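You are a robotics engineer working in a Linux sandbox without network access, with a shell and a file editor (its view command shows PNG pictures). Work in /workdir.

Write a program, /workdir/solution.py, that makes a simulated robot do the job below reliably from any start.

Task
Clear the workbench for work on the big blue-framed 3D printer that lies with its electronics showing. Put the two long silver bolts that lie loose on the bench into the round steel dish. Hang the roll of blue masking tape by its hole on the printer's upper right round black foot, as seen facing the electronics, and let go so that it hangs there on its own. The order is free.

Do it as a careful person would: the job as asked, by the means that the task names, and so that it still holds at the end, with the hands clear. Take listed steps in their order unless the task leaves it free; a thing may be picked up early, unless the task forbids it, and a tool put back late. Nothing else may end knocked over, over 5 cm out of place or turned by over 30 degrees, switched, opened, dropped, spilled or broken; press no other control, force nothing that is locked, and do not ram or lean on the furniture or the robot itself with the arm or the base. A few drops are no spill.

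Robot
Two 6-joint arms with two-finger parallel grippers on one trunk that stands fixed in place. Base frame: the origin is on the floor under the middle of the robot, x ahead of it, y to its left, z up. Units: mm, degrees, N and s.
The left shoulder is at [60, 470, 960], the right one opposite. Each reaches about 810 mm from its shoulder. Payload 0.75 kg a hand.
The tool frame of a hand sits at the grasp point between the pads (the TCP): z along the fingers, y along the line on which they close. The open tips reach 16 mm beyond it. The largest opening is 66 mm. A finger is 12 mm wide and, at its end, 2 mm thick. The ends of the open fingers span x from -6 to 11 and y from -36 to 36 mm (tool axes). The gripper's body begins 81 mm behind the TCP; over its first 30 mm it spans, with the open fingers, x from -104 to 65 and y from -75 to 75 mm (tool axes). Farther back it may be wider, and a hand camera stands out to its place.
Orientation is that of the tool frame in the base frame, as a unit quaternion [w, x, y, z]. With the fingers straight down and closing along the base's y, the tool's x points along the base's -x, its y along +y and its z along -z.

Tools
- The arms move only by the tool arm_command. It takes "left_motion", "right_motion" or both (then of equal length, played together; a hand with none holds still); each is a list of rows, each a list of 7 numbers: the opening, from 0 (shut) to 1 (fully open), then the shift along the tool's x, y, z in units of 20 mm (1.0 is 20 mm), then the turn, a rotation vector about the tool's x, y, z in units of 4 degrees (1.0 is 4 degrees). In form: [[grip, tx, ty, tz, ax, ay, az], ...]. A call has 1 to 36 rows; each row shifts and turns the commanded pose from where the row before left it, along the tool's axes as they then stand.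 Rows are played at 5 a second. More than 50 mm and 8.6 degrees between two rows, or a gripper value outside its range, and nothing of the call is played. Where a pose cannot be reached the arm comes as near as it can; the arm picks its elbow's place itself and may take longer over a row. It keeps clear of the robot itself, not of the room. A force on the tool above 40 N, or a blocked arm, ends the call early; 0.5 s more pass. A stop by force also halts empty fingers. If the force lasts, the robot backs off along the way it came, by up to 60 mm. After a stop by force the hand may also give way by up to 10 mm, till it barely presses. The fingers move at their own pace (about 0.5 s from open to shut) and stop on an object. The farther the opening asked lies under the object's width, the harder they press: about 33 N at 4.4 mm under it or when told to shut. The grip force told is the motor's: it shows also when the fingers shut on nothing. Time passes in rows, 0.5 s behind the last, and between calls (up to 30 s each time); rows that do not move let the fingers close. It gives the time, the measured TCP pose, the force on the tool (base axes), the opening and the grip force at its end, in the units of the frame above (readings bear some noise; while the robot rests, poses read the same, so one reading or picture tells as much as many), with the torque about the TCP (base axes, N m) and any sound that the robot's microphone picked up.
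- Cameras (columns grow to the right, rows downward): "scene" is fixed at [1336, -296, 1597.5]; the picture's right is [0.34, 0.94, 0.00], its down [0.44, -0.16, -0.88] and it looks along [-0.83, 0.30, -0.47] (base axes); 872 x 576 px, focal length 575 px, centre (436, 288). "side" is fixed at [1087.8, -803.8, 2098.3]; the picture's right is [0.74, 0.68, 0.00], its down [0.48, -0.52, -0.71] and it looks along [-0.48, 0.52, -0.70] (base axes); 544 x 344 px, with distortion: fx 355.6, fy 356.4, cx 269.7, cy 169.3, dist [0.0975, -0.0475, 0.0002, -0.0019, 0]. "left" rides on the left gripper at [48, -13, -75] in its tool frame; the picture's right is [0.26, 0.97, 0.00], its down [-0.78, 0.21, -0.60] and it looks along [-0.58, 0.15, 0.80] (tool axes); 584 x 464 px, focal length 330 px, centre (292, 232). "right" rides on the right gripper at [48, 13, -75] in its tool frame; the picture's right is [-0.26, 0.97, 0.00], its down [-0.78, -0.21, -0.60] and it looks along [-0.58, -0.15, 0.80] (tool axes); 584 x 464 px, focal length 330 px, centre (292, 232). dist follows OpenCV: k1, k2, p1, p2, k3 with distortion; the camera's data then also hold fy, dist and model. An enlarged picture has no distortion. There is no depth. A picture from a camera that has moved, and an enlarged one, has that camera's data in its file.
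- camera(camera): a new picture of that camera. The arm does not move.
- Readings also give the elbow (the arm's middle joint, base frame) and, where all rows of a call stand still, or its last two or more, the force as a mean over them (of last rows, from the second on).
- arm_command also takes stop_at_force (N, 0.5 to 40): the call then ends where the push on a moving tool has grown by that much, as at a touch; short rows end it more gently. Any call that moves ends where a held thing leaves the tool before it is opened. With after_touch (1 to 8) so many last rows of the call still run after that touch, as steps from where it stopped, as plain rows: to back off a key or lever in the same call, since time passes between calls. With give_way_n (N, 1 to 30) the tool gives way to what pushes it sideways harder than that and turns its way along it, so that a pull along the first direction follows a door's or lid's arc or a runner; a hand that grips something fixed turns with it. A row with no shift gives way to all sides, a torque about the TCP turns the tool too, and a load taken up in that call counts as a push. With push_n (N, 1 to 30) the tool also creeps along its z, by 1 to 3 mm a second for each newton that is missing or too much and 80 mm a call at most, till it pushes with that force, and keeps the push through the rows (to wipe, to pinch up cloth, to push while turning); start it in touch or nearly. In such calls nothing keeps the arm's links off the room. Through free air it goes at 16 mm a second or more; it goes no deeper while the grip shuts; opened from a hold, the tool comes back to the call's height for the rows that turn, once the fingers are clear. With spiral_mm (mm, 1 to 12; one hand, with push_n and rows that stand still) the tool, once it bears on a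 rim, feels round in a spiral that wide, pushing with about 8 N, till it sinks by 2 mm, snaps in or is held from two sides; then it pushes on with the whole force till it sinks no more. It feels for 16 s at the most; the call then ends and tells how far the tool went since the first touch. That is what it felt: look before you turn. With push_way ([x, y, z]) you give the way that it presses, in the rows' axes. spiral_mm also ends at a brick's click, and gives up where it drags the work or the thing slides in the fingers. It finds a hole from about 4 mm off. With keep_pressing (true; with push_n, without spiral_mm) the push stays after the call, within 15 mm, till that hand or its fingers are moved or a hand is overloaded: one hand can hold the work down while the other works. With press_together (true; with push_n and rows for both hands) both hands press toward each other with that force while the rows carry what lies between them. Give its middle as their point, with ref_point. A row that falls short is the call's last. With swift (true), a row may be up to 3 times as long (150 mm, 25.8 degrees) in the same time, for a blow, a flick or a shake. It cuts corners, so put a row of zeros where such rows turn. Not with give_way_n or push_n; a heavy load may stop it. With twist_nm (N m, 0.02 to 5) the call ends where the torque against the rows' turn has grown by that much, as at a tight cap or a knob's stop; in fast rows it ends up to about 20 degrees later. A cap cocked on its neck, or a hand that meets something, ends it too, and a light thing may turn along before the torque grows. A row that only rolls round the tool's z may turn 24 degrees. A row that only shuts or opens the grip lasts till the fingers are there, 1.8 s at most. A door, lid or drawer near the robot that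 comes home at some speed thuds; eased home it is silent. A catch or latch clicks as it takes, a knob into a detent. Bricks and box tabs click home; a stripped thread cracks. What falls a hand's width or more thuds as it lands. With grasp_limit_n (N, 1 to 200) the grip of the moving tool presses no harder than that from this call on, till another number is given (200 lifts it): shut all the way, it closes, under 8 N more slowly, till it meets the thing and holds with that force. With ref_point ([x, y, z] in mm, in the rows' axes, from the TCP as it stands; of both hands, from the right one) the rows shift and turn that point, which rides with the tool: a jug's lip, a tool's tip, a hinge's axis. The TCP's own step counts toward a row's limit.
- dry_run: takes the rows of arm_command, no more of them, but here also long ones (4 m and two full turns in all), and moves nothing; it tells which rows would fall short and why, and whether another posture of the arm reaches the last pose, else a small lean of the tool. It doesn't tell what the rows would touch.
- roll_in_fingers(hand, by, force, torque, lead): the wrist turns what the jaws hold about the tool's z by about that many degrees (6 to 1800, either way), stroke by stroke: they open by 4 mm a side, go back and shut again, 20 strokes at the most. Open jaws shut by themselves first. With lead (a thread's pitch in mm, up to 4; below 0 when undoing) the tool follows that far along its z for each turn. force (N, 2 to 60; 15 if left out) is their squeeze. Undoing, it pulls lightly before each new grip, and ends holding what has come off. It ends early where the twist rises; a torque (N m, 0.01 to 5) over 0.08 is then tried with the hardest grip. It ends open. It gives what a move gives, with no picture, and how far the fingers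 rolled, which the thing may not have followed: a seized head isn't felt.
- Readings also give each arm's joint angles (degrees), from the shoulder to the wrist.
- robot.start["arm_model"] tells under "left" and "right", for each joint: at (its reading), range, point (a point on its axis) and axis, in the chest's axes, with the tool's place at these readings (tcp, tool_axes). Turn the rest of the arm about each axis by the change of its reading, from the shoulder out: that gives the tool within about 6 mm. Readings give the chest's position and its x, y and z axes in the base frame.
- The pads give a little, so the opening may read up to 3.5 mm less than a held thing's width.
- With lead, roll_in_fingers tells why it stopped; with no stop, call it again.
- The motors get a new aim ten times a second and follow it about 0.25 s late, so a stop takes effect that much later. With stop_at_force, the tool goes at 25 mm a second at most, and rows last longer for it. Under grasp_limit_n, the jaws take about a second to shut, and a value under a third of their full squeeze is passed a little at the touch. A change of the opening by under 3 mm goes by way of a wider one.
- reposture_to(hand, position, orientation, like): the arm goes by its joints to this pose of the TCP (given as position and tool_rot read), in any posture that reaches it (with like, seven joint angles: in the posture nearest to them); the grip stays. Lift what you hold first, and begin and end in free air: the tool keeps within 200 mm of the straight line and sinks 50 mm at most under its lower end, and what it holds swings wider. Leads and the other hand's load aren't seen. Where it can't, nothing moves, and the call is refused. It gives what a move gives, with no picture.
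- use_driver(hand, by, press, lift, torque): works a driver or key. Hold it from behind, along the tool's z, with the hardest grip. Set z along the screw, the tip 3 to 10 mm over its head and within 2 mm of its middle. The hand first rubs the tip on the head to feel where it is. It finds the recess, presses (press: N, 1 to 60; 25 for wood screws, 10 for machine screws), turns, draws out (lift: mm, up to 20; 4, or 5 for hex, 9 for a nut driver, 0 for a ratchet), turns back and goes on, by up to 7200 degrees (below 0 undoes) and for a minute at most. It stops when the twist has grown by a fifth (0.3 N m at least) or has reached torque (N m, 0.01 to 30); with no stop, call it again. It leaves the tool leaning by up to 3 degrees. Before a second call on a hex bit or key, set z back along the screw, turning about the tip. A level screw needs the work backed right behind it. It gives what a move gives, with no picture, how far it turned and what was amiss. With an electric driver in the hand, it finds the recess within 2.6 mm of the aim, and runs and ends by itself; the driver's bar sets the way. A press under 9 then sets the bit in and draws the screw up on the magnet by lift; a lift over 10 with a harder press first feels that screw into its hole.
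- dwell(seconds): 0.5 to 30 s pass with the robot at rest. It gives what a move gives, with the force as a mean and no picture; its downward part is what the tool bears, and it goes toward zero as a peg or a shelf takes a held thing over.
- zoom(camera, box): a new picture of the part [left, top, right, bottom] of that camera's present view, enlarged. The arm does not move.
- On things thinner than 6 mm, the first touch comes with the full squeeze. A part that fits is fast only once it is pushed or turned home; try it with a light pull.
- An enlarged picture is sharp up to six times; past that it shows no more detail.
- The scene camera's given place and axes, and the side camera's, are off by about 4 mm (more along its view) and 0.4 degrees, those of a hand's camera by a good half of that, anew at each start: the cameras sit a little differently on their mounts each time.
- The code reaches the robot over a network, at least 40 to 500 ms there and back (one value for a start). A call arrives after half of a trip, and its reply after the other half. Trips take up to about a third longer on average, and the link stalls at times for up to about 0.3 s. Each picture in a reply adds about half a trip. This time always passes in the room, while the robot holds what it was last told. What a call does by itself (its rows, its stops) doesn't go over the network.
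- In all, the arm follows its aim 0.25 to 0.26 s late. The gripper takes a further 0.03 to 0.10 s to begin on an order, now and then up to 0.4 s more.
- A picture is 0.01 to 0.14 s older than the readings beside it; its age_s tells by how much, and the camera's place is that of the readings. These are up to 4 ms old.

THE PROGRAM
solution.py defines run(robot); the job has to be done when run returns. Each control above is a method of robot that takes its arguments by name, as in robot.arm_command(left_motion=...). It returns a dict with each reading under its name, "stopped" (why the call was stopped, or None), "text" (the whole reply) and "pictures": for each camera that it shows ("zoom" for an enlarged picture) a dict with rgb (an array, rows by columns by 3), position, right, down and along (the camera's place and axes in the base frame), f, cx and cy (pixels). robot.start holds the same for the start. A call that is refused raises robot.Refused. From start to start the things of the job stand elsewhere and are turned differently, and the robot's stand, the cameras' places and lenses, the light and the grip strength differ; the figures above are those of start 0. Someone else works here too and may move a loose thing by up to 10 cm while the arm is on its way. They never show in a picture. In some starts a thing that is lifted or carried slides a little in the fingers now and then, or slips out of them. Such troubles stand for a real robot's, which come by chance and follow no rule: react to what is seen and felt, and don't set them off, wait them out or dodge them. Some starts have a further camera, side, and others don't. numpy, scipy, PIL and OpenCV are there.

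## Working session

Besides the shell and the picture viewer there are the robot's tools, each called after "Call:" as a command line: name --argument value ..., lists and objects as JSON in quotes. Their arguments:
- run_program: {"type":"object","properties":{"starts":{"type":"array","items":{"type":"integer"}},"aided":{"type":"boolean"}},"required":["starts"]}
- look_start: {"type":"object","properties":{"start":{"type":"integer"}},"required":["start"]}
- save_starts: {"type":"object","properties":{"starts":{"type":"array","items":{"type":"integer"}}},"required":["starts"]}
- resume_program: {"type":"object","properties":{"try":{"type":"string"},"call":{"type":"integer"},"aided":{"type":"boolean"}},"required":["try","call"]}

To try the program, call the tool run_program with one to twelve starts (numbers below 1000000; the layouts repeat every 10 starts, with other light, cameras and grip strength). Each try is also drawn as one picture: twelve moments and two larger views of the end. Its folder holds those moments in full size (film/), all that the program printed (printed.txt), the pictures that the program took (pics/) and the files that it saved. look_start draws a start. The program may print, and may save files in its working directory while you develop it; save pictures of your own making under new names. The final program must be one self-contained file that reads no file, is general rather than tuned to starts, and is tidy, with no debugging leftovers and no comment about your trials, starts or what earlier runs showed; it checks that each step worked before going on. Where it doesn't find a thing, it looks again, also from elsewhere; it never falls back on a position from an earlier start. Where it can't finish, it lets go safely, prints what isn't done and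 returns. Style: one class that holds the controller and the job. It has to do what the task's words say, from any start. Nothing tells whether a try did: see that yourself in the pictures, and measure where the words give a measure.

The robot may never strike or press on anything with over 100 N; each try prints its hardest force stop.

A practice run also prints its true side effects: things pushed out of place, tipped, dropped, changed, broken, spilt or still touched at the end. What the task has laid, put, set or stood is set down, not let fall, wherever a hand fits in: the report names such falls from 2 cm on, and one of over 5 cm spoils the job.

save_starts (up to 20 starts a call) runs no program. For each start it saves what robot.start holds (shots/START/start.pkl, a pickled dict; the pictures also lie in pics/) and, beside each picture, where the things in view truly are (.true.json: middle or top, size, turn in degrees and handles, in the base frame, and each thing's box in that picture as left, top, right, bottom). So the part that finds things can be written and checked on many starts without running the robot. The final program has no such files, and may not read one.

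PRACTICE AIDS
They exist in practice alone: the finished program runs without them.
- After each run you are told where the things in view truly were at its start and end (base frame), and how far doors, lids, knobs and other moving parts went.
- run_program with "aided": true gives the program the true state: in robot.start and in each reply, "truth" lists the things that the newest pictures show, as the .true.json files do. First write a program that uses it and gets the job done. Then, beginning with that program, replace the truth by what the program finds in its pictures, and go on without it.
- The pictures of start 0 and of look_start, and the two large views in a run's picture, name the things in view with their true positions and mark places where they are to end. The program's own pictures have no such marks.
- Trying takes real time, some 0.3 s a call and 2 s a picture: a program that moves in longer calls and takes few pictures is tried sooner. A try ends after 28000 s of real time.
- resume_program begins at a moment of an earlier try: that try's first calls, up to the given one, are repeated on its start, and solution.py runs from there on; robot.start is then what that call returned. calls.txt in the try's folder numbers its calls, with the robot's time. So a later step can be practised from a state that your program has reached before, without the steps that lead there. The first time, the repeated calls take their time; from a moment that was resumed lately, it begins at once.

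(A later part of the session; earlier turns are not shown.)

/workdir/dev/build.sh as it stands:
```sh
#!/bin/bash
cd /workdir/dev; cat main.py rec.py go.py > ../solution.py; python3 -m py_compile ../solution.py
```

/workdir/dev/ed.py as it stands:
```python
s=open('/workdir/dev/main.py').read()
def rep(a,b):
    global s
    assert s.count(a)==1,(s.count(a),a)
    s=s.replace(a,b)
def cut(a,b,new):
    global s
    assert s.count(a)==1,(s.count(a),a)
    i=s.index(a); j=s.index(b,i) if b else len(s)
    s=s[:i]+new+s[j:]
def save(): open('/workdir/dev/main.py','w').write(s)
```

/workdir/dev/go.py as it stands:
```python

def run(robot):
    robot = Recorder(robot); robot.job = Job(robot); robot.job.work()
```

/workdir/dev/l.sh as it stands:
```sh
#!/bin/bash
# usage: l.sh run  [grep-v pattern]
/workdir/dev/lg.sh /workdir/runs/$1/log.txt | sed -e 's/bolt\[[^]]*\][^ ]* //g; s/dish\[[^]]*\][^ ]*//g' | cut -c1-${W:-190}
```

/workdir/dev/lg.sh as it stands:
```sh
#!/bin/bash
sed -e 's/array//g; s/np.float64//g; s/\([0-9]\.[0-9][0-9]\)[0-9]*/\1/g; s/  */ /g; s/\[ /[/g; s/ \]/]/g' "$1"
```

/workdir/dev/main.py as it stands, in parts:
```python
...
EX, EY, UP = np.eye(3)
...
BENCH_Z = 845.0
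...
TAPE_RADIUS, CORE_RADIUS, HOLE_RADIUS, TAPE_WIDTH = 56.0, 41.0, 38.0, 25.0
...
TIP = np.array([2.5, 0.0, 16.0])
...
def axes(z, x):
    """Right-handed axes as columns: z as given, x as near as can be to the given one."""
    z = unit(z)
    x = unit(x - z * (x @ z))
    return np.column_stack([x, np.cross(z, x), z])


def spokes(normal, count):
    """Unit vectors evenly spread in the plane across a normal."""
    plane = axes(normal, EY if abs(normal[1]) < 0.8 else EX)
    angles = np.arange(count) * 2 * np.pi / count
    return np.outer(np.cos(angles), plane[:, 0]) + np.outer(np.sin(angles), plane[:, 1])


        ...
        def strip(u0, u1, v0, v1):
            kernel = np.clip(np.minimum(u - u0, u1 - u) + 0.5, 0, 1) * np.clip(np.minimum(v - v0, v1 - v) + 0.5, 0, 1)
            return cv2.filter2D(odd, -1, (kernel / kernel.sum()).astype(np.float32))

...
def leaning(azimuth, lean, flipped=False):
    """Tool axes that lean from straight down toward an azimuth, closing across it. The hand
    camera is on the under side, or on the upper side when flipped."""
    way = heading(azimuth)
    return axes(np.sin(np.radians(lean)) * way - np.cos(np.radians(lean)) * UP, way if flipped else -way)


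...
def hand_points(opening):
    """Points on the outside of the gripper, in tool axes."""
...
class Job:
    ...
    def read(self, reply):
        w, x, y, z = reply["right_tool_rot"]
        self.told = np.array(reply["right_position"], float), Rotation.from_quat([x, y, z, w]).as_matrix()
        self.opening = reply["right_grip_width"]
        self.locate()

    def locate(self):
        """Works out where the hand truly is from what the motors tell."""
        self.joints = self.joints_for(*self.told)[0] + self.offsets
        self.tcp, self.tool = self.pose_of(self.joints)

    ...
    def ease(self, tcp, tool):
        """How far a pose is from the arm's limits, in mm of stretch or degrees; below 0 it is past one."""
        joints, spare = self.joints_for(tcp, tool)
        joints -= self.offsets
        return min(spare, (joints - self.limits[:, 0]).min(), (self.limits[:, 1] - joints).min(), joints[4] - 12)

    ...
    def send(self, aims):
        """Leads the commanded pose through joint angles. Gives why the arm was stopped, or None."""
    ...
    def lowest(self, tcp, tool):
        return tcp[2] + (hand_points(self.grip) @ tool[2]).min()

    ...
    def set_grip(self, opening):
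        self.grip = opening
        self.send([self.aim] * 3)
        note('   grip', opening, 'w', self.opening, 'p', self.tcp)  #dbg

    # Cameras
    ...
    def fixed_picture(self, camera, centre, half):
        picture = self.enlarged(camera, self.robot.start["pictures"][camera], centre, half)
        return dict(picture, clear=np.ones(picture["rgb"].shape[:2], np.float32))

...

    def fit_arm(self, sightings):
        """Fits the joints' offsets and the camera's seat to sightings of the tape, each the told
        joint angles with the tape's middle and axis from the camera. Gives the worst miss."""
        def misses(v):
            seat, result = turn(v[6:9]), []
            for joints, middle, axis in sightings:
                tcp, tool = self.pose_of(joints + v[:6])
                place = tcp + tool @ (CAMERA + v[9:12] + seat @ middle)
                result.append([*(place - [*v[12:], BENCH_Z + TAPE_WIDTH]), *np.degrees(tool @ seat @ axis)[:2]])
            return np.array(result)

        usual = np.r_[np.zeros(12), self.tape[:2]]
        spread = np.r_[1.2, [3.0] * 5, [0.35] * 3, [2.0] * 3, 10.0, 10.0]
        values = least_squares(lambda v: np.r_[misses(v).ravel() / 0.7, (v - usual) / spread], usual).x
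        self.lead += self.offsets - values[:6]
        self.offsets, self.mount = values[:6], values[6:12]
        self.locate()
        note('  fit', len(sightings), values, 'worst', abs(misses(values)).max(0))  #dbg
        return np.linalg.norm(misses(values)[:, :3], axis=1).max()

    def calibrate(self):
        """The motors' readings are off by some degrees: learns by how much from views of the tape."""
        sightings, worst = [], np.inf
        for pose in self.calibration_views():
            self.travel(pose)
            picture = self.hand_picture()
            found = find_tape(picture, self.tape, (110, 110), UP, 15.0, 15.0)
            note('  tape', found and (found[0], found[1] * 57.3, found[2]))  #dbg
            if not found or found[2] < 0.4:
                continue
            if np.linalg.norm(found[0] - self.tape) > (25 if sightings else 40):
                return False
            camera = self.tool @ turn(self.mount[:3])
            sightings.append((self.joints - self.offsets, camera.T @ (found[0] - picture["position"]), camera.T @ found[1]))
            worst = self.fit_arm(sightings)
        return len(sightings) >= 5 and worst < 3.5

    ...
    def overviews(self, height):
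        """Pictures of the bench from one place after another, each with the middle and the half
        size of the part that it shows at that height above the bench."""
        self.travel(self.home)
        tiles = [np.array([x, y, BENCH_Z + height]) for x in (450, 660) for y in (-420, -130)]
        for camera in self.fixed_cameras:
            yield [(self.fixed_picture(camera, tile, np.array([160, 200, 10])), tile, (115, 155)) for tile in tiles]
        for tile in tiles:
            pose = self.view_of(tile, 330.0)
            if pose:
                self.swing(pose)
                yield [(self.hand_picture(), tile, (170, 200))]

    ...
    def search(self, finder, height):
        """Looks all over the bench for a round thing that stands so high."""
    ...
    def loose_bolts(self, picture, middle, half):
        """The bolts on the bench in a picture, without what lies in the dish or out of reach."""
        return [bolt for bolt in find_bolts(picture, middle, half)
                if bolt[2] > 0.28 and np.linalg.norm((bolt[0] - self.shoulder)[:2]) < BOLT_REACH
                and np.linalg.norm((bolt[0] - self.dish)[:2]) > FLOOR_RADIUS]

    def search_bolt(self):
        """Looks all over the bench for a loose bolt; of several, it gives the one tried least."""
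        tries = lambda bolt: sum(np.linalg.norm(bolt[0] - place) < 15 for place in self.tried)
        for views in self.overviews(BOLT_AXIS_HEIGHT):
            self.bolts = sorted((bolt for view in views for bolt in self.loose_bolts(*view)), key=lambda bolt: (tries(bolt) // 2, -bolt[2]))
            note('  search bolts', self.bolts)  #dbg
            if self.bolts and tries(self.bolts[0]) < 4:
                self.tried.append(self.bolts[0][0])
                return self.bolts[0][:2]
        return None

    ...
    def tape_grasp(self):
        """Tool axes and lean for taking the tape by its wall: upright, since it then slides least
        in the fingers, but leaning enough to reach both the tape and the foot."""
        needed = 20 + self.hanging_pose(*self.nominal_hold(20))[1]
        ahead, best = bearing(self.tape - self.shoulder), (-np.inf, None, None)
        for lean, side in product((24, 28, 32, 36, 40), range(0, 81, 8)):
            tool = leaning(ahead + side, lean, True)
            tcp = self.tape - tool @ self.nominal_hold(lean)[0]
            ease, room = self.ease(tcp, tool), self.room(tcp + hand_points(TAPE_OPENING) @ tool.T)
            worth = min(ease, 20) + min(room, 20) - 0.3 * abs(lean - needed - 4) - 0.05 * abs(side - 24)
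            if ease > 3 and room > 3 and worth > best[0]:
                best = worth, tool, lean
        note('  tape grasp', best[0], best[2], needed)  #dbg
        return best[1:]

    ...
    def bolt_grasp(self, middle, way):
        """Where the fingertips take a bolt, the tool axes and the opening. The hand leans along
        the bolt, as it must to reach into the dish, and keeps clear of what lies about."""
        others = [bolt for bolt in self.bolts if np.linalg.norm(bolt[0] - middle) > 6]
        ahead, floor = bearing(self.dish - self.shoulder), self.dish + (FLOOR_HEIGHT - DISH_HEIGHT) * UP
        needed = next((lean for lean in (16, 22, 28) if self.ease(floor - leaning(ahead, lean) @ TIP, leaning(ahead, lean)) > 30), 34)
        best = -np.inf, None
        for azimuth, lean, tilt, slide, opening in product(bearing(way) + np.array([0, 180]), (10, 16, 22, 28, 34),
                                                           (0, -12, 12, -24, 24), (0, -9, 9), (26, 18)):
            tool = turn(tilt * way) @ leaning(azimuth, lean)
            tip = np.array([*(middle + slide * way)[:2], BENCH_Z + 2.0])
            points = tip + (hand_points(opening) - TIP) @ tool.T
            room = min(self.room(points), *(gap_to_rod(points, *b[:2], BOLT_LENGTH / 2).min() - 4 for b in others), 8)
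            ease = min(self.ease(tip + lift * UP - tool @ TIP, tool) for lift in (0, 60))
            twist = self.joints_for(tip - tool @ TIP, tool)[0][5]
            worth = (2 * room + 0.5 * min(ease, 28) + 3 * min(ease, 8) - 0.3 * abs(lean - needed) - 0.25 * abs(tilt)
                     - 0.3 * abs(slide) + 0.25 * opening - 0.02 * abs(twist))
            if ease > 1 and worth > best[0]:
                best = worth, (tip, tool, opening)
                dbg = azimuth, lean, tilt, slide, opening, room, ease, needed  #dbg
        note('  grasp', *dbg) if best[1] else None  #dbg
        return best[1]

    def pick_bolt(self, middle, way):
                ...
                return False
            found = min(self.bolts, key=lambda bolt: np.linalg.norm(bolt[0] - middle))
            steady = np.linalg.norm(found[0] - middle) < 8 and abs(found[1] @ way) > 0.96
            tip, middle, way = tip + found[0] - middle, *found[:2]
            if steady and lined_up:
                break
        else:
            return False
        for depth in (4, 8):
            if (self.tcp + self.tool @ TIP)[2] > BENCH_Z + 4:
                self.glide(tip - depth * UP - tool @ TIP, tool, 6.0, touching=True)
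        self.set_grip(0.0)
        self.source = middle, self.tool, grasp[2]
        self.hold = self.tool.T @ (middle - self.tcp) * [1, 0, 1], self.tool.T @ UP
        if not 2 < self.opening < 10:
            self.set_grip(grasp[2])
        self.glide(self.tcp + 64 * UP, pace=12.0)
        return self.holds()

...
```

View /workdir/pics/m.png

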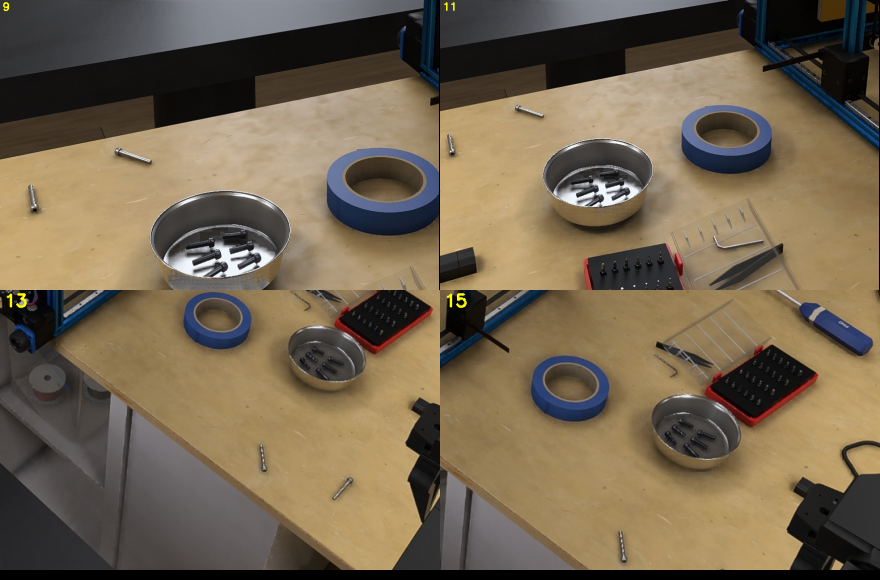

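```bash
cd /workdir/dev; python3 - <<'E'
exec(open('/workdir/dev/ed.py').read())
s=s.replace('axes(normal, EY if abs(normal[1]) < 0.8 else EX)','across(normal)')
rep('''def spokes(normal, count):''','''def across(normal):
    """Axes of the plane across a normal; for a level plane they are the base's."""
    return axes(normal, EX if abs(normal[0]) < 0.8 else EY)


def spokes(normal, count):''')
rep('''        tiles = [np.array([x, y, BENCH_Z + height]) for x in (450, 660) for y in (-420, -130)]
        for camera in self.fixed_cameras:
            yield [(self.fixed_picture(camera, tile, np.array([160, 200, 10])), tile, (115, 155)) for tile in tiles]
''','''        tiles = [np.array([x, y, BENCH_Z + height]) for x in (440, 660) for y in (-490, -250, -10)]
        for camera in self.fixed_cameras:
            yield [(self.fixed_picture(camera, tile, np.array([170, 180, 10])), tile, (115, 125)) for tile in tiles]
''')
rep('tile, (170, 200))]','tile, (170, 170))]')
rep('''        self.offsets, self.mount = values[:6], values[6:12]
        self.locate()
''','''        self.offsets, self.mount = values[:6], values[6:12]
        self.tape = np.array([*values[12:], BENCH_Z + TAPE_WIDTH])
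        self.locate()
''')
rep('''    def fit_arm(self, sightings):
        """Fits the joints' offsets and the camera's seat to sightings of the tape, each the told
        joint angles with the tape's middle and axis from the camera. Gives the worst miss."""''','''    def fit_arm(self, sightings, guess):
        """Fits the joints' offsets, the camera's seat and the tape's place to sightings of the tape,
        each the told joint angles with its middle and axis from the camera. Gives the worst miss."""''')
rep('usual = np.r_[np.zeros(12), self.tape[:2]]','usual = np.r_[np.zeros(12), guess[:2]]')
rep('sightings, worst = [], np.inf','sightings, worst, guess = [], np.inf, self.tape')
rep('worst = self.fit_arm(sightings)','worst = self.fit_arm(sightings, guess)')
rep('product((24, 28, 32, 36, 40), range(0, 81, 8))','product(range(24, 45, 4), range(0, 81, 8))')
rep('''for lean in (16, 22, 28) if self.ease(floor - leaning(ahead, lean) @ TIP, leaning(ahead, lean)) > 30), 34)''','''for lean in (16, 22) if self.ease(floor - leaning(ahead, lean) @ TIP, leaning(ahead, lean)) > 30), 28)''')
rep('''            tip = np.array([*(middle + slide * way)[:2], BENCH_Z + 2.0])
''','''            tip = np.array([*(middle + slide * way)[:2], BENCH_Z - ((hand_points(5.0) - TIP) @ tool[2]).min()])
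''')
rep('''        for depth in (4, 8):
            if (self.tcp + self.tool @ TIP)[2] > BENCH_Z + 4:
''','''        for depth in (2, 5):
            if self.lowest(self.tcp, self.tool) > BENCH_Z + 3:
''')
rep('''        self.grip = opening
        self.send([self.aim] * 3)
''','''        self.grip = opening
        if self.send([self.aim] * 3):
            self.send([self.aim] * 3)
''')
rep('''            self.bolts = sorted((bolt for view in views for bolt in self.loose_bolts(*view)), key=lambda bolt: (tries(bolt) // 2, -bolt[2]))
''','''            self.bolts = sorted((bolt for view in views for bolt in self.loose_bolts(*view)), key=lambda bolt: (tries(bolt) // 2, -bolt[2]))
''')
save()
E
cat > sm.py <<'E'
#!/usr/bin/env python3
# summary of runs: sm.py 012
import sys,glob,re
for d in sorted(glob.glob(f'/workdir/runs/{sys.argv[1]}*')):
    L=open(d+'/log.txt').read().split('\n'); out=[]; last={}
    print('==',d.split('/')[-1])
    prev=None
    for l in L:
        t=l.strip()
        m=re.search(r'tape\[(.*?)\]/(\S+)/(\S+)',l)
        if t.startswith('pic') and m:
            if m.group(1)!=prev and (int(m.group(1).split(',')[2])<865 or 'hangs' in l): out.append('T['+m.group(1).replace(' ','')+']/'+m.group(3)); prev=m.group(1)
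        n=lambda: re.sub(r'\s+',' ',re.sub(r'array|np\.float\d\d|[(),]','',re.sub(r'(\d\.\d\d)\d+',r'\1',t))).replace('[ ','[').replace(' ]',']')
        if t.startswith('held'): out.append('h'+n().split('[')[1].split()[0].split('.')[0]+('?' if float(t.split()[-1])<=0.6 else ''))
        elif t.startswith(('STOP','TEXT')): out.append(n()[:90])
        elif t.startswith(('tape grasp','askew','off','hung','FOOT','drag','nudge','seen')): out.append(n())
        elif t.startswith('grip 0'): out.append('w'+t.split()[3])
        elif t.startswith('grasp'): out.append('g('+' '.join(x.split('.')[0] for x in n().split()[2:8])+')')
        elif t.startswith('bolts []'): out.append('NOBOLT')
        elif t.startswith('search') and t.endswith('[]'): out.append('S0')
        elif t.startswith('place'): out.append('place'+t.split()[1])
        elif t.startswith('fit 7'): out.append('cal'+n().split('worst')[1])
    print(' ',' '.join(out))
E
chmod +x sm.py; ./sm.py 011; ./build.sh
```

```text
== 011_start16
  T[570,-50,857]/0 cal [0.3 0.2 0.4 0.3 0.3] FOOT [285.7 138.8 1284.] tape grasp 40.0 28 24 w19.4 h29 h28 askew 0 20.73 h27 h27 h26 off [2.6 0.4 0.4] T[287,141,1262]/95 hung [5. 0.3 -2.] [-57.1 -0. -4.6] 0.61 g(22 0 0 26 8 38) g(22 0 0 26 8 36) NOBOLT g(22 0 0 26 8 34) g(22 0 0 26 8 33) w5.4 place10.21 g(16 0 0 26 8 28) g(16 0 0 26 8 26) w6.3 place11.34
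== 011_start5
  T[620,-100,857]/0 cal [0.4 0.5 0.4 0.9 0.3] FOOT [325.5 99.5 1280.] tape grasp 37.6 32 20 w20.3 h31 h31 askew 0 32.57 h31 h29 h29 off [2.4 0.7 -1.4] T[336,93,1261]/95 hung [4.4 -0.5 -3.1] [-57. -2. -5.4] 0.67 g(34 0 0 26 8 33) g(34 0 0 26 8 33) g(16 0 0 26 8 29) g(16 0 0 26 8 27) w5.2 place10.08 g(28 0 0 26 8 27) g(28 0 0 26 8 27) STOP stopped in row 1 right hand: the force on the tool passed its limit at 40 N the readi w9.5 place9.51
== 011_start7
  T[620,0,857]/0 S0 S0 S0 cal [0.4 0.5 0.3 0.8 0.5] FOOT [337. 190.7 1281.2] tape grasp -inf None 46 tape grasp -inf None 46 tape grasp -inf None 46 tape grasp -inf None 46 tape grasp -inf None 46 tape grasp -inf None 46 tape grasp -inf None 46 tape grasp -inf None 46 g(16 0 0 26 8 28) g(16 0 0 26 8 28) NOBOLT g(34 12 0 26 8 23) g(34 12 0 26 8 24) w4.7 place14.01 g(16 0 0 26 8 28) g(16 0 0 26 8 28) w5.0 place27.94
```

Call:
run_program --starts '[7,17,27,10,102,103]' --aided true

```text
start 7: the program ran to its end; ended at 241 s after 113 calls; force stops 0; side effects: none; picture: runs/012_start7/film.png
truly, at the start (base frame, mm): 40 mm M5 bolt middle [487.0, -319.0, 849.0], turned 179.0 degrees; bolt dish middle [660.0, -180.0, 866.0], turned -90.0 degrees; 40 mm M5 bolt middle [450.0, -211.0, 849.0], turned 40.0 degrees; masking tape middle [620.0, 0.0, 857.0], turned -90.0 degrees; rubber foot middle [338.0, 608.0, 1281.0], turned -90.0 degrees; jumper bag middle [443.0, 783.0, 848.0], turned -90.0 degrees; belt end middle [569.0, 685.0, 909.0], turned to 0.0 degrees (shut 0.0, open 85.0); precision screwdriver middle [521.0, 735.0, 853.0], turned -39.0 degrees; rubber foot middle [338.0, 608.0, 868.0], turned -90.0 degrees; stepper driver middle [384.0, 446.0, 1139.0], turned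 -90.0 degrees; stepper driver middle [384.0, 446.0, 1123.0], turned -90.0 degrees; hex driver middle [577.0, 792.0, 856.0], turned 10.0 degrees; stepper driver middle [384.0, 446.0, 1108.0], turned -90.0 degrees; stepper driver middle [384.0, 446.0, 1092.0], turned -90.0 degrees; stepper driver middle [384.0, 446.0, 1077.0], turned -90.0 degrees; stepper driver middle [384.0, 446.0, 1062.0], turned -90.0 degrees
truly, at the end (base frame, mm): 40 mm M5 bolt middle [697.0, -183.0, 863.0], turned -87.0 degrees; bolt dish middle [660.0, -180.0, 866.0], turned -90.0 degrees; 40 mm M5 bolt middle [668.0, -212.0, 863.0], turned 15.0 degrees; masking tape middle [334.0, 192.0, 1261.0], turned -86.0 degrees; rubber foot middle [338.0, 608.0, 1281.0], turned -90.0 degrees; jumper bag middle [443.0, 783.0, 848.0], turned -90.0 degrees; belt end middle [569.0, 685.0, 909.0], turned to 0.0 degrees (shut 0.0, open 85.0); precision screwdriver middle [521.0, 735.0, 853.0], turned -39.0 degrees; rubber foot middle [338.0, 608.0, 868.0], turned -90.0 degrees; stepper driver middle [384.0, 446.0, 1139.0], turned -90.0 degrees; stepper driver middle [384.0, 446.0, 1123.0], turned -90.0 degrees; hex driver middle [577.0, 792.0, 856.0], turned 10.0 degrees; stepper driver middle [384.0, 446.0, 1108.0], turned -90.0 degrees; stepper driver middle [384.0, 446.0, 1092.0], turned -90.0 degrees; stepper driver middle [384.0, 446.0, 1077.0], turned -90.0 degrees; stepper driver middle [384.0, 446.0, 1062.0], turned -90.0 degrees
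truly, parts that move: belt end turns from 0 (shut) to 85 (open) degrees: 0 at the start, 0 to 0 on the way, 0 at the end; belt end turns from 0 (shut) to 85 (open) degrees: -0 at the start, -0 to -0 on the way, -0 at the end; belt end turns from 0 (shut) to 85 (open) degrees: 0 at the start, 0 to 0 on the way, 0 at the end; belt end turns from 0 (shut) to 85 (open) degrees: -0 at the start, -0 to -0 on the way, -0 at the end; printer power switch turns from -11 (shut) to 11 (open) degrees: -11 at the start, -11 to -11 on the way, -11 at the end; upper right motor pulley turns from 0 (shut) to 360 (open) degrees: -0 at the start, -0 to -0 on the way, -0 at the end; wireless antenna turns from 0 (shut) to 90 (open) degrees: 0 at the start, 0 to 0 on the way, 0 at the end; tweezers leg turns from 0 (shut) to 4 (open) degrees: -0 at the start, -0 to -0 on the way, -0 at the end
Done: both bolts lie in the dish and the tape hangs on the foot.

start 17: the program ran to its end; ended at 228 s after 114 calls; force stops 0; side effects: none; picture: runs/012_start17/film.png
truly, at the start (base frame, mm): 40 mm M5 bolt middle [487.0, -319.0, 849.0], turned 179.0 degrees; bolt dish middle [660.0, -180.0, 866.0], turned -90.0 degrees; 40 mm M5 bolt middle [450.0, -211.0, 849.0], turned 40.0 degrees; masking tape middle [620.0, 0.0, 857.0], turned -90.0 degrees; jumper bag middle [443.0, 783.0, 848.0], turned -90.0 degrees; belt end middle [569.0, 685.0, 909.0], turned to 0.0 degrees (shut 0.0, open 85.0); precision screwdriver middle [521.0, 735.0, 853.0], turned -39.0 degrees; hex driver middle [577.0, 792.0, 856.0], turned 10.0 degrees; 3D printer middle [581.0, 400.0, 1066.0], turned -90.0 degrees; hex driver middle [702.0, 825.0, 855.0], turned -4.0 degrees
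truly, at the end (base frame, mm): 40 mm M5 bolt middle [697.0, -182.0, 862.0], turned -89.0 degrees; bolt dish middle [659.0, -182.0, 866.0], turned -90.0 degrees; 40 mm M5 bolt middle [670.0, -220.0, 863.0], turned 14.0 degrees; masking tape middle [335.0, 191.0, 1261.0], turned -87.0 degrees; jumper bag middle [443.0, 783.0, 848.0], turned -90.0 degrees; belt end middle [569.0, 685.0, 909.0], turned to 0.0 degrees (shut 0.0, open 85.0); precision screwdriver middle [521.0, 735.0, 853.0], turned -39.0 degrees; hex driver middle [577.0, 792.0, 856.0], turned 10.0 degrees; 3D printer middle [581.0, 400.0, 1066.0], turned -90.0 degrees; hex driver middle [702.0, 825.0, 855.0], turned -4.0 degrees
truly, parts that move: belt end turns from 0 (shut) to 85 (open) degrees: 0 at the start, 0 to 0 on the way, 0 at the end; tweezers leg turns from 0 (shut) to 4 (open) degrees: -0 at the start, -0 to -0 on the way, -0 at the end; belt end turns from 0 (shut) to 85 (open) degrees: -0 at the start, -0 to -0 on the way, -0 at the end; belt end turns from 0 (shut) to 85 (open) degrees: 0 at the start, 0 to 0 on the way, 0 at the end; belt end turns from 0 (shut) to 85 (open) degrees: -0 at the start, -0 to -0 on the way, -0 at the end; upper right motor pulley turns from 0 (shut) to 360 (open) degrees: -0 at the start, -0 to -0 on the way, -0 at the end; printer power switch turns from -11 (shut) to 11 (open) degrees: -11 at the start, -11 to -11 on the way, -11 at the end; bit case lid turns from 0 (shut) to 163 (open) degrees: 163 at the start, 163 to 163 on the way, 163 at the end
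Done: both bolts lie in the dish and the tape hangs on the foot.

start 27: the program ran to its end; ended at 452 s after 293 calls; force stops 0; side effects: kept drawer3 masking tape on the floor; kept drawer3 masking tape was dropped, not set down; picture: runs/012_start27/film.png
truly, at the start (base frame, mm): 40 mm M5 bolt middle [487.0, -319.0, 849.0], turned 179.0 degrees; bolt dish middle [660.0, -180.0, 866.0], turned -90.0 degrees; 40 mm M5 bolt middle [450.0, -211.0, 849.0], turned 40.0 degrees; masking tape middle [620.0, 0.0, 857.0], turned -90.0 degrees; belt end middle [569.0, 676.0, 1266.0], turned to 0.0 degrees (shut 0.0, open 85.0); jumper bag middle [443.0, 783.0, 848.0], turned -90.0 degrees; belt end middle [569.0, 685.0, 909.0], turned to 0.0 degrees (shut 0.0, open 85.0); precision screwdriver middle [521.0, 735.0, 853.0], turned -39.0 degrees; hex driver middle [577.0, 792.0, 856.0], turned 10.0 degrees; 3D printer middle [581.0, 400.0, 1066.0], turned -90.0 degrees; hex driver middle [702.0, 825.0, 855.0], turned -4.0 degrees
truly, at the end (base frame, mm): 40 mm M5 bolt middle [697.0, -185.0, 862.0], turned -91.0 degrees; bolt dish middle [660.0, -180.0, 866.0], turned -90.0 degrees; 40 mm M5 bolt middle [669.0, -218.0, 862.0], turned 12.0 degrees; masking tape middle [313.0, -5.0, 12.0], turned -167.0 degrees; belt end middle [569.0, 676.0, 1266.0], turned to 0.0 degrees (shut 0.0, open 85.0); jumper bag middle [443.0, 783.0, 848.0], turned -90.0 degrees; belt end middle [569.0, 685.0, 909.0], turned to 0.0 degrees (shut 0.0, open 85.0); precision screwdriver middle [521.0, 735.0, 853.0], turned -39.0 degrees; hex driver middle [577.0, 792.0, 856.0], turned 10.0 degrees; 3D printer middle [581.0, 400.0, 1066.0], turned -90.0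 degrees; hex driver middle [702.0, 825.0, 855.0], turned -4.0 degrees
truly, parts that move: belt end turns from 0 (shut) to 85 (open) degrees: 0 at the start, 0 to 0 on the way, 0 at the end; belt end turns from 0 (shut) to 85 (open) degrees: 0 at the start, 0 to 0 on the way, 0 at the end; belt end turns from 0 (shut) to 85 (open) degrees: -0 at the start, -0 to -0 on the way, -0 at the end; belt end turns from 0 (shut) to 85 (open) degrees: -0 at the start, -0 to -0 on the way, -0 at the end; belt end turns from 0 (shut) to 85 (open) degrees: 0 at the start, 0 to 0 on the way, 0 at the end; upper right motor pulley turns from 0 (shut) to 360 (open) degrees: -0 at the start, -0 to -0 on the way, -0 at the end; printer power switch turns from -11 (shut) to 11 (open) degrees: -11 at the start, -11 to -11 on the way, -11 at the end; tweezers leg turns from 0 (shut) to 4 (open) degrees: -0 at the start, -0 to -0 on the way, -0 at the end
Not done: the tape is not seen to hang on the printer's upper right foot.

start 10: the program ran to its end; ended at 347 s after 173 calls; force stops 6, the hardest at 51 N; side effects: none; picture: runs/012_start10/film.png
truly, at the start (base frame, mm): 40 mm M5 bolt middle [569.0, -456.0, 849.0], turned 25.0 degrees; bolt dish middle [610.0, -280.0, 866.0], turned -90.0 degrees; 40 mm M5 bolt middle [384.0, -249.0, 849.0], turned 63.0 degrees; masking tape middle [570.0, -100.0, 857.0], turned -90.0 degrees; belt end middle [519.0, 576.0, 1266.0], turned to 0.0 degrees (shut 0.0, open 85.0); jumper bag middle [393.0, 683.0, 848.0], turned -90.0 degrees; hex driver middle [527.0, 692.0, 856.0], turned 10.0 degrees; precision screwdriver middle [471.0, 635.0, 853.0], turned -39.0 degrees; hex driver middle [652.0, 725.0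, 855.0], turned -4.0 degrees
truly, at the end (base frame, mm): 40 mm M5 bolt middle [614.0, -319.0, 863.0], turned 6.0 degrees; bolt dish middle [609.0, -281.0, 866.0], turned -90.0 degrees; 40 mm M5 bolt middle [643.0, -277.0, 863.0], turned 90.0 degrees; masking tape middle [288.0, 95.0, 1261.0], turned -97.0 degrees; belt end middle [520.0, 578.0, 1266.0], turned to 0.0 degrees (shut 0.0, open 85.0); jumper bag middle [393.0, 683.0, 848.0], turned -90.0 degrees; hex driver middle [527.0, 692.0, 856.0], turned 10.0 degrees; precision screwdriver middle [471.0, 635.0, 853.0], turned -39.0 degrees; hex driver middle [652.0, 725.0, 855.0], turned -4.0 degrees
truly, parts that move: belt end turns from 0 (shut) to 85 (open) degrees: 0 at the start, 0 to 0 on the way, 0 at the end; belt end turns from 0 (shut) to 85 (open) degrees: -0 at the start, -0 to -0 on the way, -0 at the end; belt end turns from 0 (shut) to 85 (open) degrees: 0 at the start, 0 to 0 on the way, 0 at the end; belt end turns from 0 (shut) to 85 (open) degrees: -0 at the start, -0 to -0 on the way, -0 at the end; tweezers leg turns from 0 (shut) to 4 (open) degrees: -0 at the start, -0 to -0 on the way, -0 at the end; upper right motor pulley turns from 0 (shut) to 360 (open) degrees: -0 at the start, -0 to -0 on the way, -0 at the end; printer power switch turns from -11 (shut) to 11 (open) degrees: -11 at the start, -11 to -11 on the way, -11 at the end; bit case lid turns from 0 (shut) to 163 (open) degrees: 163 at the start, 163 to 163 on the way, 163 at the end
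Interrupted: stopped in row 23 (right hand): the force on the tool passed its limit at 40 N (the readings are from after the stop); the commanded pose is now the measured one
Interrupted: stopped in row 24 (right hand): the force on the tool passed its limit at 50 N (the readings are from after the stop); the commanded pose is now the measured one
Interrupted: stopped in row 23 (right hand): the force on the tool passed its limit at 45 N (the readings are from after the stop); the commanded pose is now the measured one
Interrupted: stopped in row 3 (right hand): the force on the tool passed its limit at 40 N (the readings are from after the stop); the commanded pose is now the measured one
Interrupted: stopped in row 3 (right hand): the force on the tool passed its limit at 40 N (the readings are from after the stop); the commanded pose is now the measured one
Interrupted: stopped in row 24 (right hand): the force on the tool passed its limit at 51 N (the readings are from after the stop); the commanded pose is now the measured one
Done: both bolts lie in the dish and the tape hangs on the foot.

start 102: the program ran to its end; ended at 399 s after 224 calls; force stops 5, the hardest at 40 N; side effects: none; picture: runs/012_start102/film.png
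truly, at the start (base frame, mm): 40 mm M5 bolt middle [579.0, -413.0, 849.0], turned -117.0 degrees; bolt dish middle [610.0, -280.0, 866.0], turned -90.0 degrees; 40 mm M5 bolt middle [385.0, -239.0, 849.0], turned 175.0 degrees; masking tape middle [570.0, -100.0, 857.0], turned -90.0 degrees; jumper bag middle [393.0, 683.0, 848.0], turned -90.0 degrees; hex driver middle [527.0, 692.0, 856.0], turned 10.0 degrees; precision screwdriver middle [471.0, 635.0, 853.0], turned -39.0 degrees; belt end middle [519.0, 585.0, 909.0], turned to 0.0 degrees (shut 0.0, open 85.0); hex driver middle [652.0, 725.0, 855.0], turned -4.0 degrees
truly, at the end (base frame, mm): 40 mm M5 bolt middle [649.0, -280.0, 862.0], turned -85.0 degrees; bolt dish middle [611.0, -279.0, 866.0], turned -90.0 degrees; 40 mm M5 bolt middle [610.0, -315.0, 862.0], turned 177.0 degrees; masking tape middle [287.0, 91.0, 1261.0], turned -92.0 degrees; jumper bag middle [393.0, 683.0, 848.0], turned -90.0 degrees; hex driver middle [527.0, 692.0, 856.0], turned 10.0 degrees; precision screwdriver middle [471.0, 635.0, 853.0], turned -39.0 degrees; belt end middle [519.0, 585.0, 909.0], turned to 0.0 degrees (shut 0.0, open 85.0); hex driver middle [652.0, 725.0, 855.0], turned -4.0 degrees
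truly, parts that move: belt end turns from 0 (shut) to 85 (open) degrees: 0 at the start, -17.7 to 0 on the way, 0 at the end; tweezers leg turns from 0 (shut) to 4 (open) degrees: -0 at the start, -0 to -0 on the way, -0 at the end; belt end turns from 0 (shut) to 85 (open) degrees: -0 at the start, -0 to -0 on the way, -0 at the end; belt end turns from 0 (shut) to 85 (open) degrees: -0 at the start, -0 to -0 on the way, -0 at the end; belt end turns from 0 (shut) to 85 (open) degrees: 0 at the start, 0 to 0 on the way, 0 at the end; upper right motor pulley turns from 0 (shut) to 360 (open) degrees: -0 at the start, -0 to -0 on the way, -0 at the end; printer power switch turns from -11 (shut) to 11 (open) degrees: -11 at the start, -11 to -11 on the way, -11 at the end; bit case lid turns from 0 (shut) to 163 (open) degrees: 163 at the start, 163 to 163 on the way, 163 at the end
Interrupted: stopped in row 11 (right hand): the force on the tool passed its limit at 40 N (the readings are from after the stop); the commanded pose is now the measured one
Interrupted: stopped in row 5 (right hand): the force on the tool passed its limit at 40 N (the readings are from after the stop); the commanded pose is now the measured one
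Interrupted: stopped in row 5 (right hand): the force on the tool passed its limit at 40 N (the readings are from after the stop); the commanded pose is now the measured one
Interrupted: stopped in row 5 (right hand): the force on the tool passed its limit at 40 N (the readings are from after the stop); the commanded pose is now the measured one
Interrupted: stopped in row 10 (right hand): the held thing left the tool; the commanded pose is now the measured one
Done: both bolts lie in the dish and the tape hangs on the foot.

start 103: the program ran to its end; ended at 272 s after 151 calls; force stops 0; side effects: none; picture: runs/012_start103/film.png
truly, at the start (base frame, mm): 40 mm M5 bolt middle [539.0, -350.0, 849.0], turned 150.0 degrees; bolt dish middle [610.0, -230.0, 866.0], turned -90.0 degrees; 40 mm M5 bolt middle [401.0, -176.0, 849.0], turned -49.0 degrees; masking tape middle [570.0, -50.0, 857.0], turned -90.0 degrees; rubber foot middle [288.0, 558.0, 1281.0], turned -90.0 degrees; jumper bag middle [393.0, 733.0, 848.0], turned -90.0 degrees; belt end middle [519.0, 635.0, 909.0], turned to 0.0 degrees (shut 0.0, open 85.0); precision screwdriver middle [471.0, 685.0, 853.0], turned -39.0 degrees; hex driver middle [527.0, 742.0, 856.0], turned 10.0 degrees; hex driver middle [652.0, 775.0, 855.0], turned -4.0 degrees
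truly, at the end (base frame, mm): 40 mm M5 bolt middle [645.0, -232.0, 863.0], turned -88.0 degrees; bolt dish middle [610.0, -230.0, 866.0], turned -90.0 degrees; 40 mm M5 bolt middle [609.0, -268.0, 863.0], turned 1.0 degrees; masking tape middle [287.0, 142.0, 1261.0], turned -93.0 degrees; rubber foot middle [288.0, 558.0, 1281.0], turned -90.0 degrees; jumper bag middle [393.0, 733.0, 848.0], turned -90.0 degrees; belt end middle [519.0, 635.0, 909.0], turned to 0.0 degrees (shut 0.0, open 85.0); precision screwdriver middle [471.0, 685.0, 853.0], turned -39.0 degrees; hex driver middle [527.0, 742.0, 856.0], turned 10.0 degrees; hex driver middle [652.0, 775.0, 855.0], turned -4.0 degrees
truly, parts that move: belt end turns from 0 (shut) to 85 (open) degrees: 0 at the start, 0 to 0 on the way, 0 at the end; belt end turns from 0 (shut) to 85 (open) degrees: -0 at the start, -0 to -0 on the way, -0 at the end; belt end turns from 0 (shut) to 85 (open) degrees: -0 at the start, -0 to -0 on the way, -0 at the end; belt end turns from 0 (shut) to 85 (open) degrees: 0 at the start, 0 to 0 on the way, 0 at the end; tweezers leg turns from 0 (shut) to 4 (open) degrees: -0 at the start, -0 to -0 on the way, -0 at the end; upper right motor pulley turns from 0 (shut) to 360 (open) degrees: -0 at the start, -0 to -0 on the way, 0 at the end; printer power switch turns from -11 (shut) to 11 (open) degrees: -11 at the start, -11 to -11 on the way, -11 at the end; bit case lid turns from 0 (shut) to 163 (open) degrees: 163 at the start, 163 to 163 on the way, 163 at the end
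Interrupted: stopped in row 11 (right hand): the held thing left the tool; the commanded pose is now the measured one
Done: both bolts lie in the dish and the tape hangs on the foot.
```

```bash
cd /workdir/dev; ./sm.py 012 | sed -e 's/STOP stopped in row [0-9]* right hand: the force on the tool passed its limit at \([0-9]*\) N the read[a-z]*/STOP\1/g; s/\(S0 \)\{3,\}/S0s /g'
```

```text
== 012_start10
  T[570,-100,857]/0 cal [0.5 0.3 1.1 0.7 1.3] FOOT [290.5 88.7 1282.9] tape grasp 40.0 24 20 w18.2 h25 h20 askew 0 26.16 h20 h20 h19 off [1.9 1.9 -1.5] T[287,93,1261]/95 hung [4.2 1.7 -3.1] [-57.1 0.5 -4.6] 0.40 g(22 0 0 26 8 27) g(22 0 0 26 8 28) w5.7 place9.74 g(22 -24 9 26 -68 20) STOP40 g(22 -24 9 26 -68 20) STOP50 g(22 -24 9 26 -69 19) STOP45 STOP40 STOP40 g(28 -24 9 26 -69 20) STOP51 S0 g(16 0 0 26 8 26) g(16 0 0 26 8 27) w5.7 place10.31
== 012_start102
  T[570,-100,857]/0 cal [0.3 0.3 0.4 0.7 1.] FOOT [278.9 90.5 1280.9] tape grasp 40.0 24 20 T[542,-39,857]/0 tape grasp 40.0 24 20 w17.7 STOP40 STOP40 STOP40 STOP40 STOP40 T[562,-48,857]/0 tape grasp 37.56 28 20 w18.4 h26 h18 askew 0 26.56 h19 h18 h17 off [1.4 -0.1 -1.] T[287,91,1261]/95 hung [3.3 -0.3 -2.8] [-57.1 0.3 -4.8] 0.43 g(16 0 0 26 8 27) g(16 0 0 26 8 27) w5.4 place9.81 g(16 0 0 26 8 34) g(16 0 0 26 8 37) w5.3 TEXT stopped in row 10 right hand: the held thing left the tool; the commanded pose is now STOP stopped in row 10 right hand: the held thing left the tool; the commanded pose is now g(16 -12 0 26 8 29) g(16 0 0 26 8 25) w5.2 place10.26 place10.41 place10.12 g(16 -12 0 26 8 30) g(16 0 0 26 8 26) w4.8 place10.74 place9.73 place10.09
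== 012_start103
  T[570,-50,857]/0 cal [0.3 0.4 0.4 0.5 0.5] FOOT [290.4 136.6 1282.1] tape grasp 40.0 28 24 T[608,-11,857]/0 tape grasp 26.58 44 24 w19.6 TEXT stopped in row 11 right hand: the held thing left the tool; the commanded pose is now STOP stopped in row 11 right hand: the held thing left the tool; the commanded pose is now T[608,-16,857]/0 tape grasp 27.28 44 24 w20.6 h45 h44 askew 0 34.34 h44 h44 h43 off [1.9 -0.3 -0.6] T[287,142,1261]/95 hung [4.6 -0.1 -2.9] [-57. -0.3 -5.5] 0.65 g(22 0 0 26 8 35) g(22 0 0 26 8 36) w5.7 place8.53 place7.96 place7.96 g(22 0 0 26 8 41) g(22 0 0 26 8 42) w6.1 place11.38
== 012_start17
  T[620,0,857]/0 cal [0.3 0.4 0.1 0.4 0.1] FOOT [335.7 190.3 1281.6] tape grasp 29.11 44 46 w21.8 h36 h35 askew 8 14.87 h34 h35 h34 off [1.3 -1.7 -0.9] T[335,191,1261]/96 hung [2.8 -1.5 -3.5] [-56.5 -7.2 -6.1] 0.69 g(16 0 0 26 8 28) g(16 0 0 26 8 28) w6.2 place13.39 g(16 0 0 26 8 27) g(16 0 0 26 8 27) w6.1 place22.46
== 012_start27
  T[620,0,857]/0 cal [0.6 0.6 0.3 0.3 0.3] FOOT [335.1 190.5 1278.5] tape grasp 31.22 44 44 w21.2 h29 h18 askew 26 15.93 h18 h17 h17 off [1.1 -3. 1.8] T[277,166,1219]/87 hung None T[248,141,1212]/87 hung None TEXT heard: thud thud thud T[313,-5,12]/180 S0s g(16 0 0 26 8 28) g(16 0 0 26 8 28) w5.2 place14.25 g(16 0 0 26 8 28) g(16 0 0 26 8 27) w5.6 place24.19
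== 012_start7
  T[620,0,857]/0 cal [0.5 0.6 0.2 0.6 0.5] FOOT [335.5 191. 1281.6] tape grasp 28.98 44 46 w21.7 h45 h44 askew 4 15.57 h43 h44 h44 off [0.4 -0.3 0.3] T[334,192,1261]/95 hung [2.8 -0.6 -2.5] [-56.8 -5.4 -5.1] 0.66 g(16 0 0 26 8 28) g(16 0 0 26 8 28) w5.4 place13.14 g(16 0 0 26 8 27) g(16 0 0 26 8 28) w6.0 place23.51
```

```bash
cd /workdir/dev; ./l.sh 012_start27 | awk '/tape grasp/{f=1} f{print} /hung/{n++; if(n==2) exit}' | cut -c1-150; echo; ./l.sh 012_start10 | grep -B2 -A1 STOP | sed -e 's/stopped in row \([0-9]*\).*limit at \([0-9]*\) N.*one/\1 \2/' | cut -c1-150
```

```text
 tape grasp 31.22 44 44
 move 37 p [566.8 -14.3 959.6] err [3.6 -2.1 2.9] [0.3 -0.6 -0.1] F [-22.2, -15.3, -3.6] w 41.9 q [37 45 50 26 46 141] t 74.7
 pic 41 right camera pick_tape  tape[620, 0, 857]/-90/0
 tape (([618.5, -4.8, 870.1]), 0.66)
 move 10 p [575.2 3.7 897.3] err [3.3 -0.9 3.5] [0.4 -0.5 -0.2] F [-4.9, -5.2, 4.4] w 41.9 q [38 53 47 27 42 140] t 78.0
 pic 43 right camera pick_tape  tape[620, 0, 857]/-90/0
 tape (([618.6, -4.4, 870.]), 0.63)
 move 6 p [579.1 13.3 861.] err [2.9 -0.4 -0.8] [-0. -0.3 -0.2] F [-18.9, -14.9, 1.0] w 41.9 q [38 59 43 27 40 139] t 80.6
 pic 45 right camera pick_tape  tape[620, 0, 857]/-90/0
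 tape (([618.8, -4.7, 870.1]), 0.33)
 grip 0.0 w 21.2 p [579.4 13.5 861.5]
 move 12 p [570.7 -8.3 926.9] err [0.6 -3. -4.6] [-0.5 0.2 -0.4] F [7.7, 7.4, -6.3] w 18.4 q [37 49 49 25 44 141] t 85.9
 pic 48 right camera measure_hold  tape[616, -20, 923]/-85/14
 held [29.5 0.9 18.8 -0.4 46.3] 0.97
 move 49 p [273.5 173.2 1222.5] err [-2.6 1.7 -4.1] [-0.4 0.2 -0.1] F [-1.9, -23.7, -7.6] w 17.9 q [82 32 49 -76 38 163] t 98.7
 pic 51 right camera measure_hold  tape[281, 184, 1272]/-65/90
 held [18.9 0.2 19.1 -0. 46.8] 0.94
 askew 26 15.93
 move 6 p [292.9 181.6 1220.] err [-0.8 -0.5 -4.1] [-0.1 0.5 0.] F [-4.5, -25.6, -8.8] w 17.9 q [80 37 40 -67 39 146] t 101.8
 pic 53 right camera measure_hold  tape[297, 198, 1269]/-66/91
 held [18. -0. 19.6 -0. 46.9] 0.79
 move 6 p [309.8 182.7 1222.8] err [-1. 0.3 1.] [-0.1 -0.2 0.7] F [-4.5, -26.1, -7.4] w 17.9 q [78 38 38 -64 37 143] t 105.0
 pic 55 right camera measure_hold  tape[313, 199, 1272]/-66/92
 held [17.1 -0.6 19.5 -0.2 47.] 0.76
 move 7 p [317.9 181.9 1217.9] err [-2.5 -0.3 2.3] [-0.1 -0.4 0.2] F [-3.9, -20.2, -5.3] w 17.9 q [77 38 39 -66 36 144] t 108.4
 move 5 p [318.9 179.8 1215.5] err [-1.5 -2.4 4.9] [0.5 -0.8 -0.1] F [4.9, 30.2, 5.2] w 17.9 q [77 37 41 -69 35 148] t 110.4
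 pic 58 right camera measure_hold  tape[322, 195, 1265]/-68/93
 held [17.2 -0.6 19.4 0.1 46.8] 0.83
 off [1.1 -3. 1.8]
 grip 32.0 w 31.9 p [318.9 179.5 1215.5]
 grip 52.0 w 51.5 p [318.9 179.4 1215.6]
 move 11 p [267.9 167.5 1217.9] err [-1. 0.1 2.3] [0.3 -0.1 0.] F [4.1, 16.1, -0.4] w 51.5 q [82 31 52 -78 39 158] t 117.6
 pic 63 right camera tape_hangs  tape[277, 166, 1219]/-63/87
 hung None
 move 9 p [238.1 142.3 1211.1] err [0.2 -0.2 3.1] [0.3 -0.1 0.1] F [3.4, 22.9, 3.2] w 51.5 q [86 23 66 -86 41 168] t 123.5
 pic 66 right camera tape_hangs  tape[248, 141, 1212]/-63/87
 hung None

 search bolts [(([406.2, 103.8, 848.4]), ([-1., 0., 0.]), 0.40)]
 grasp 357.85 22 -24 9 26 -68.69 20.4 16
 STOP 23 40 [2.3, 0.3, 3.1]
 move 17 p [564. -309.3 1067.4] err [-1.4 -2.4 -0.4] [1.2 0.6 -0.4] F [6.5, 3.1, -3.4] w 25.9 q [16 30 46 5 93 -2] t 211.7
--
 search bolts [(([406.5, 104. , 848.4]), ([-1., 0., 0.]), 0.52)]
 grasp 357.18 22 -24 9 26 -68.97 20.19 16
 STOP 24 50 [-4.1, -7.7, -1.2]
 move 17 p [562.1 -298.3 1045.9] err [-3.3 8.7 -22.] [-0. 2. -0.1] F [-5.2, -0.9, -8.6] w 25.9 q [17 31 49 4 92 -1] t 235.2
--
 search bolts [(([409.6, 104. , 848.4]), ([-1. , 0.1, 0.]), 0.35)]
 grasp 356.23 22 -24 9 26 -69.98 19.6 16
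 STOP 23 45 [-0.5, -2.1, 0.8]
 STOP 3 40 [9.8, 13.0, 5.1]
 STOP 3 40 [7.8, 11.6, 3.7]
 move 16 p [560.4 -290.4 1079.3] err [-5.1 16.6 11.4] [-0. -0.9 0.6] F [-4.9, -0.2, -7.9] w 25.9 q [19 30 43 3 95 -1] t 260.6
--
 search bolts [(([412.3, 103.6, 848.4]), ([-1., 0., -0.]), 0.39)]
 grasp 357.71 28 -24 9 26 -69.28 20.43 16
 STOP 24 51 [4.0, 5.5, 2.9]
 move 17 p [564. -304.2 1072.9] err [-1.4 2.7 5.3] [-0.8 0.6 -0.3] F [-10.4, -1.7, -9.2] w 25.9 q [17 32 42 3 96 -1] t 283.9
```

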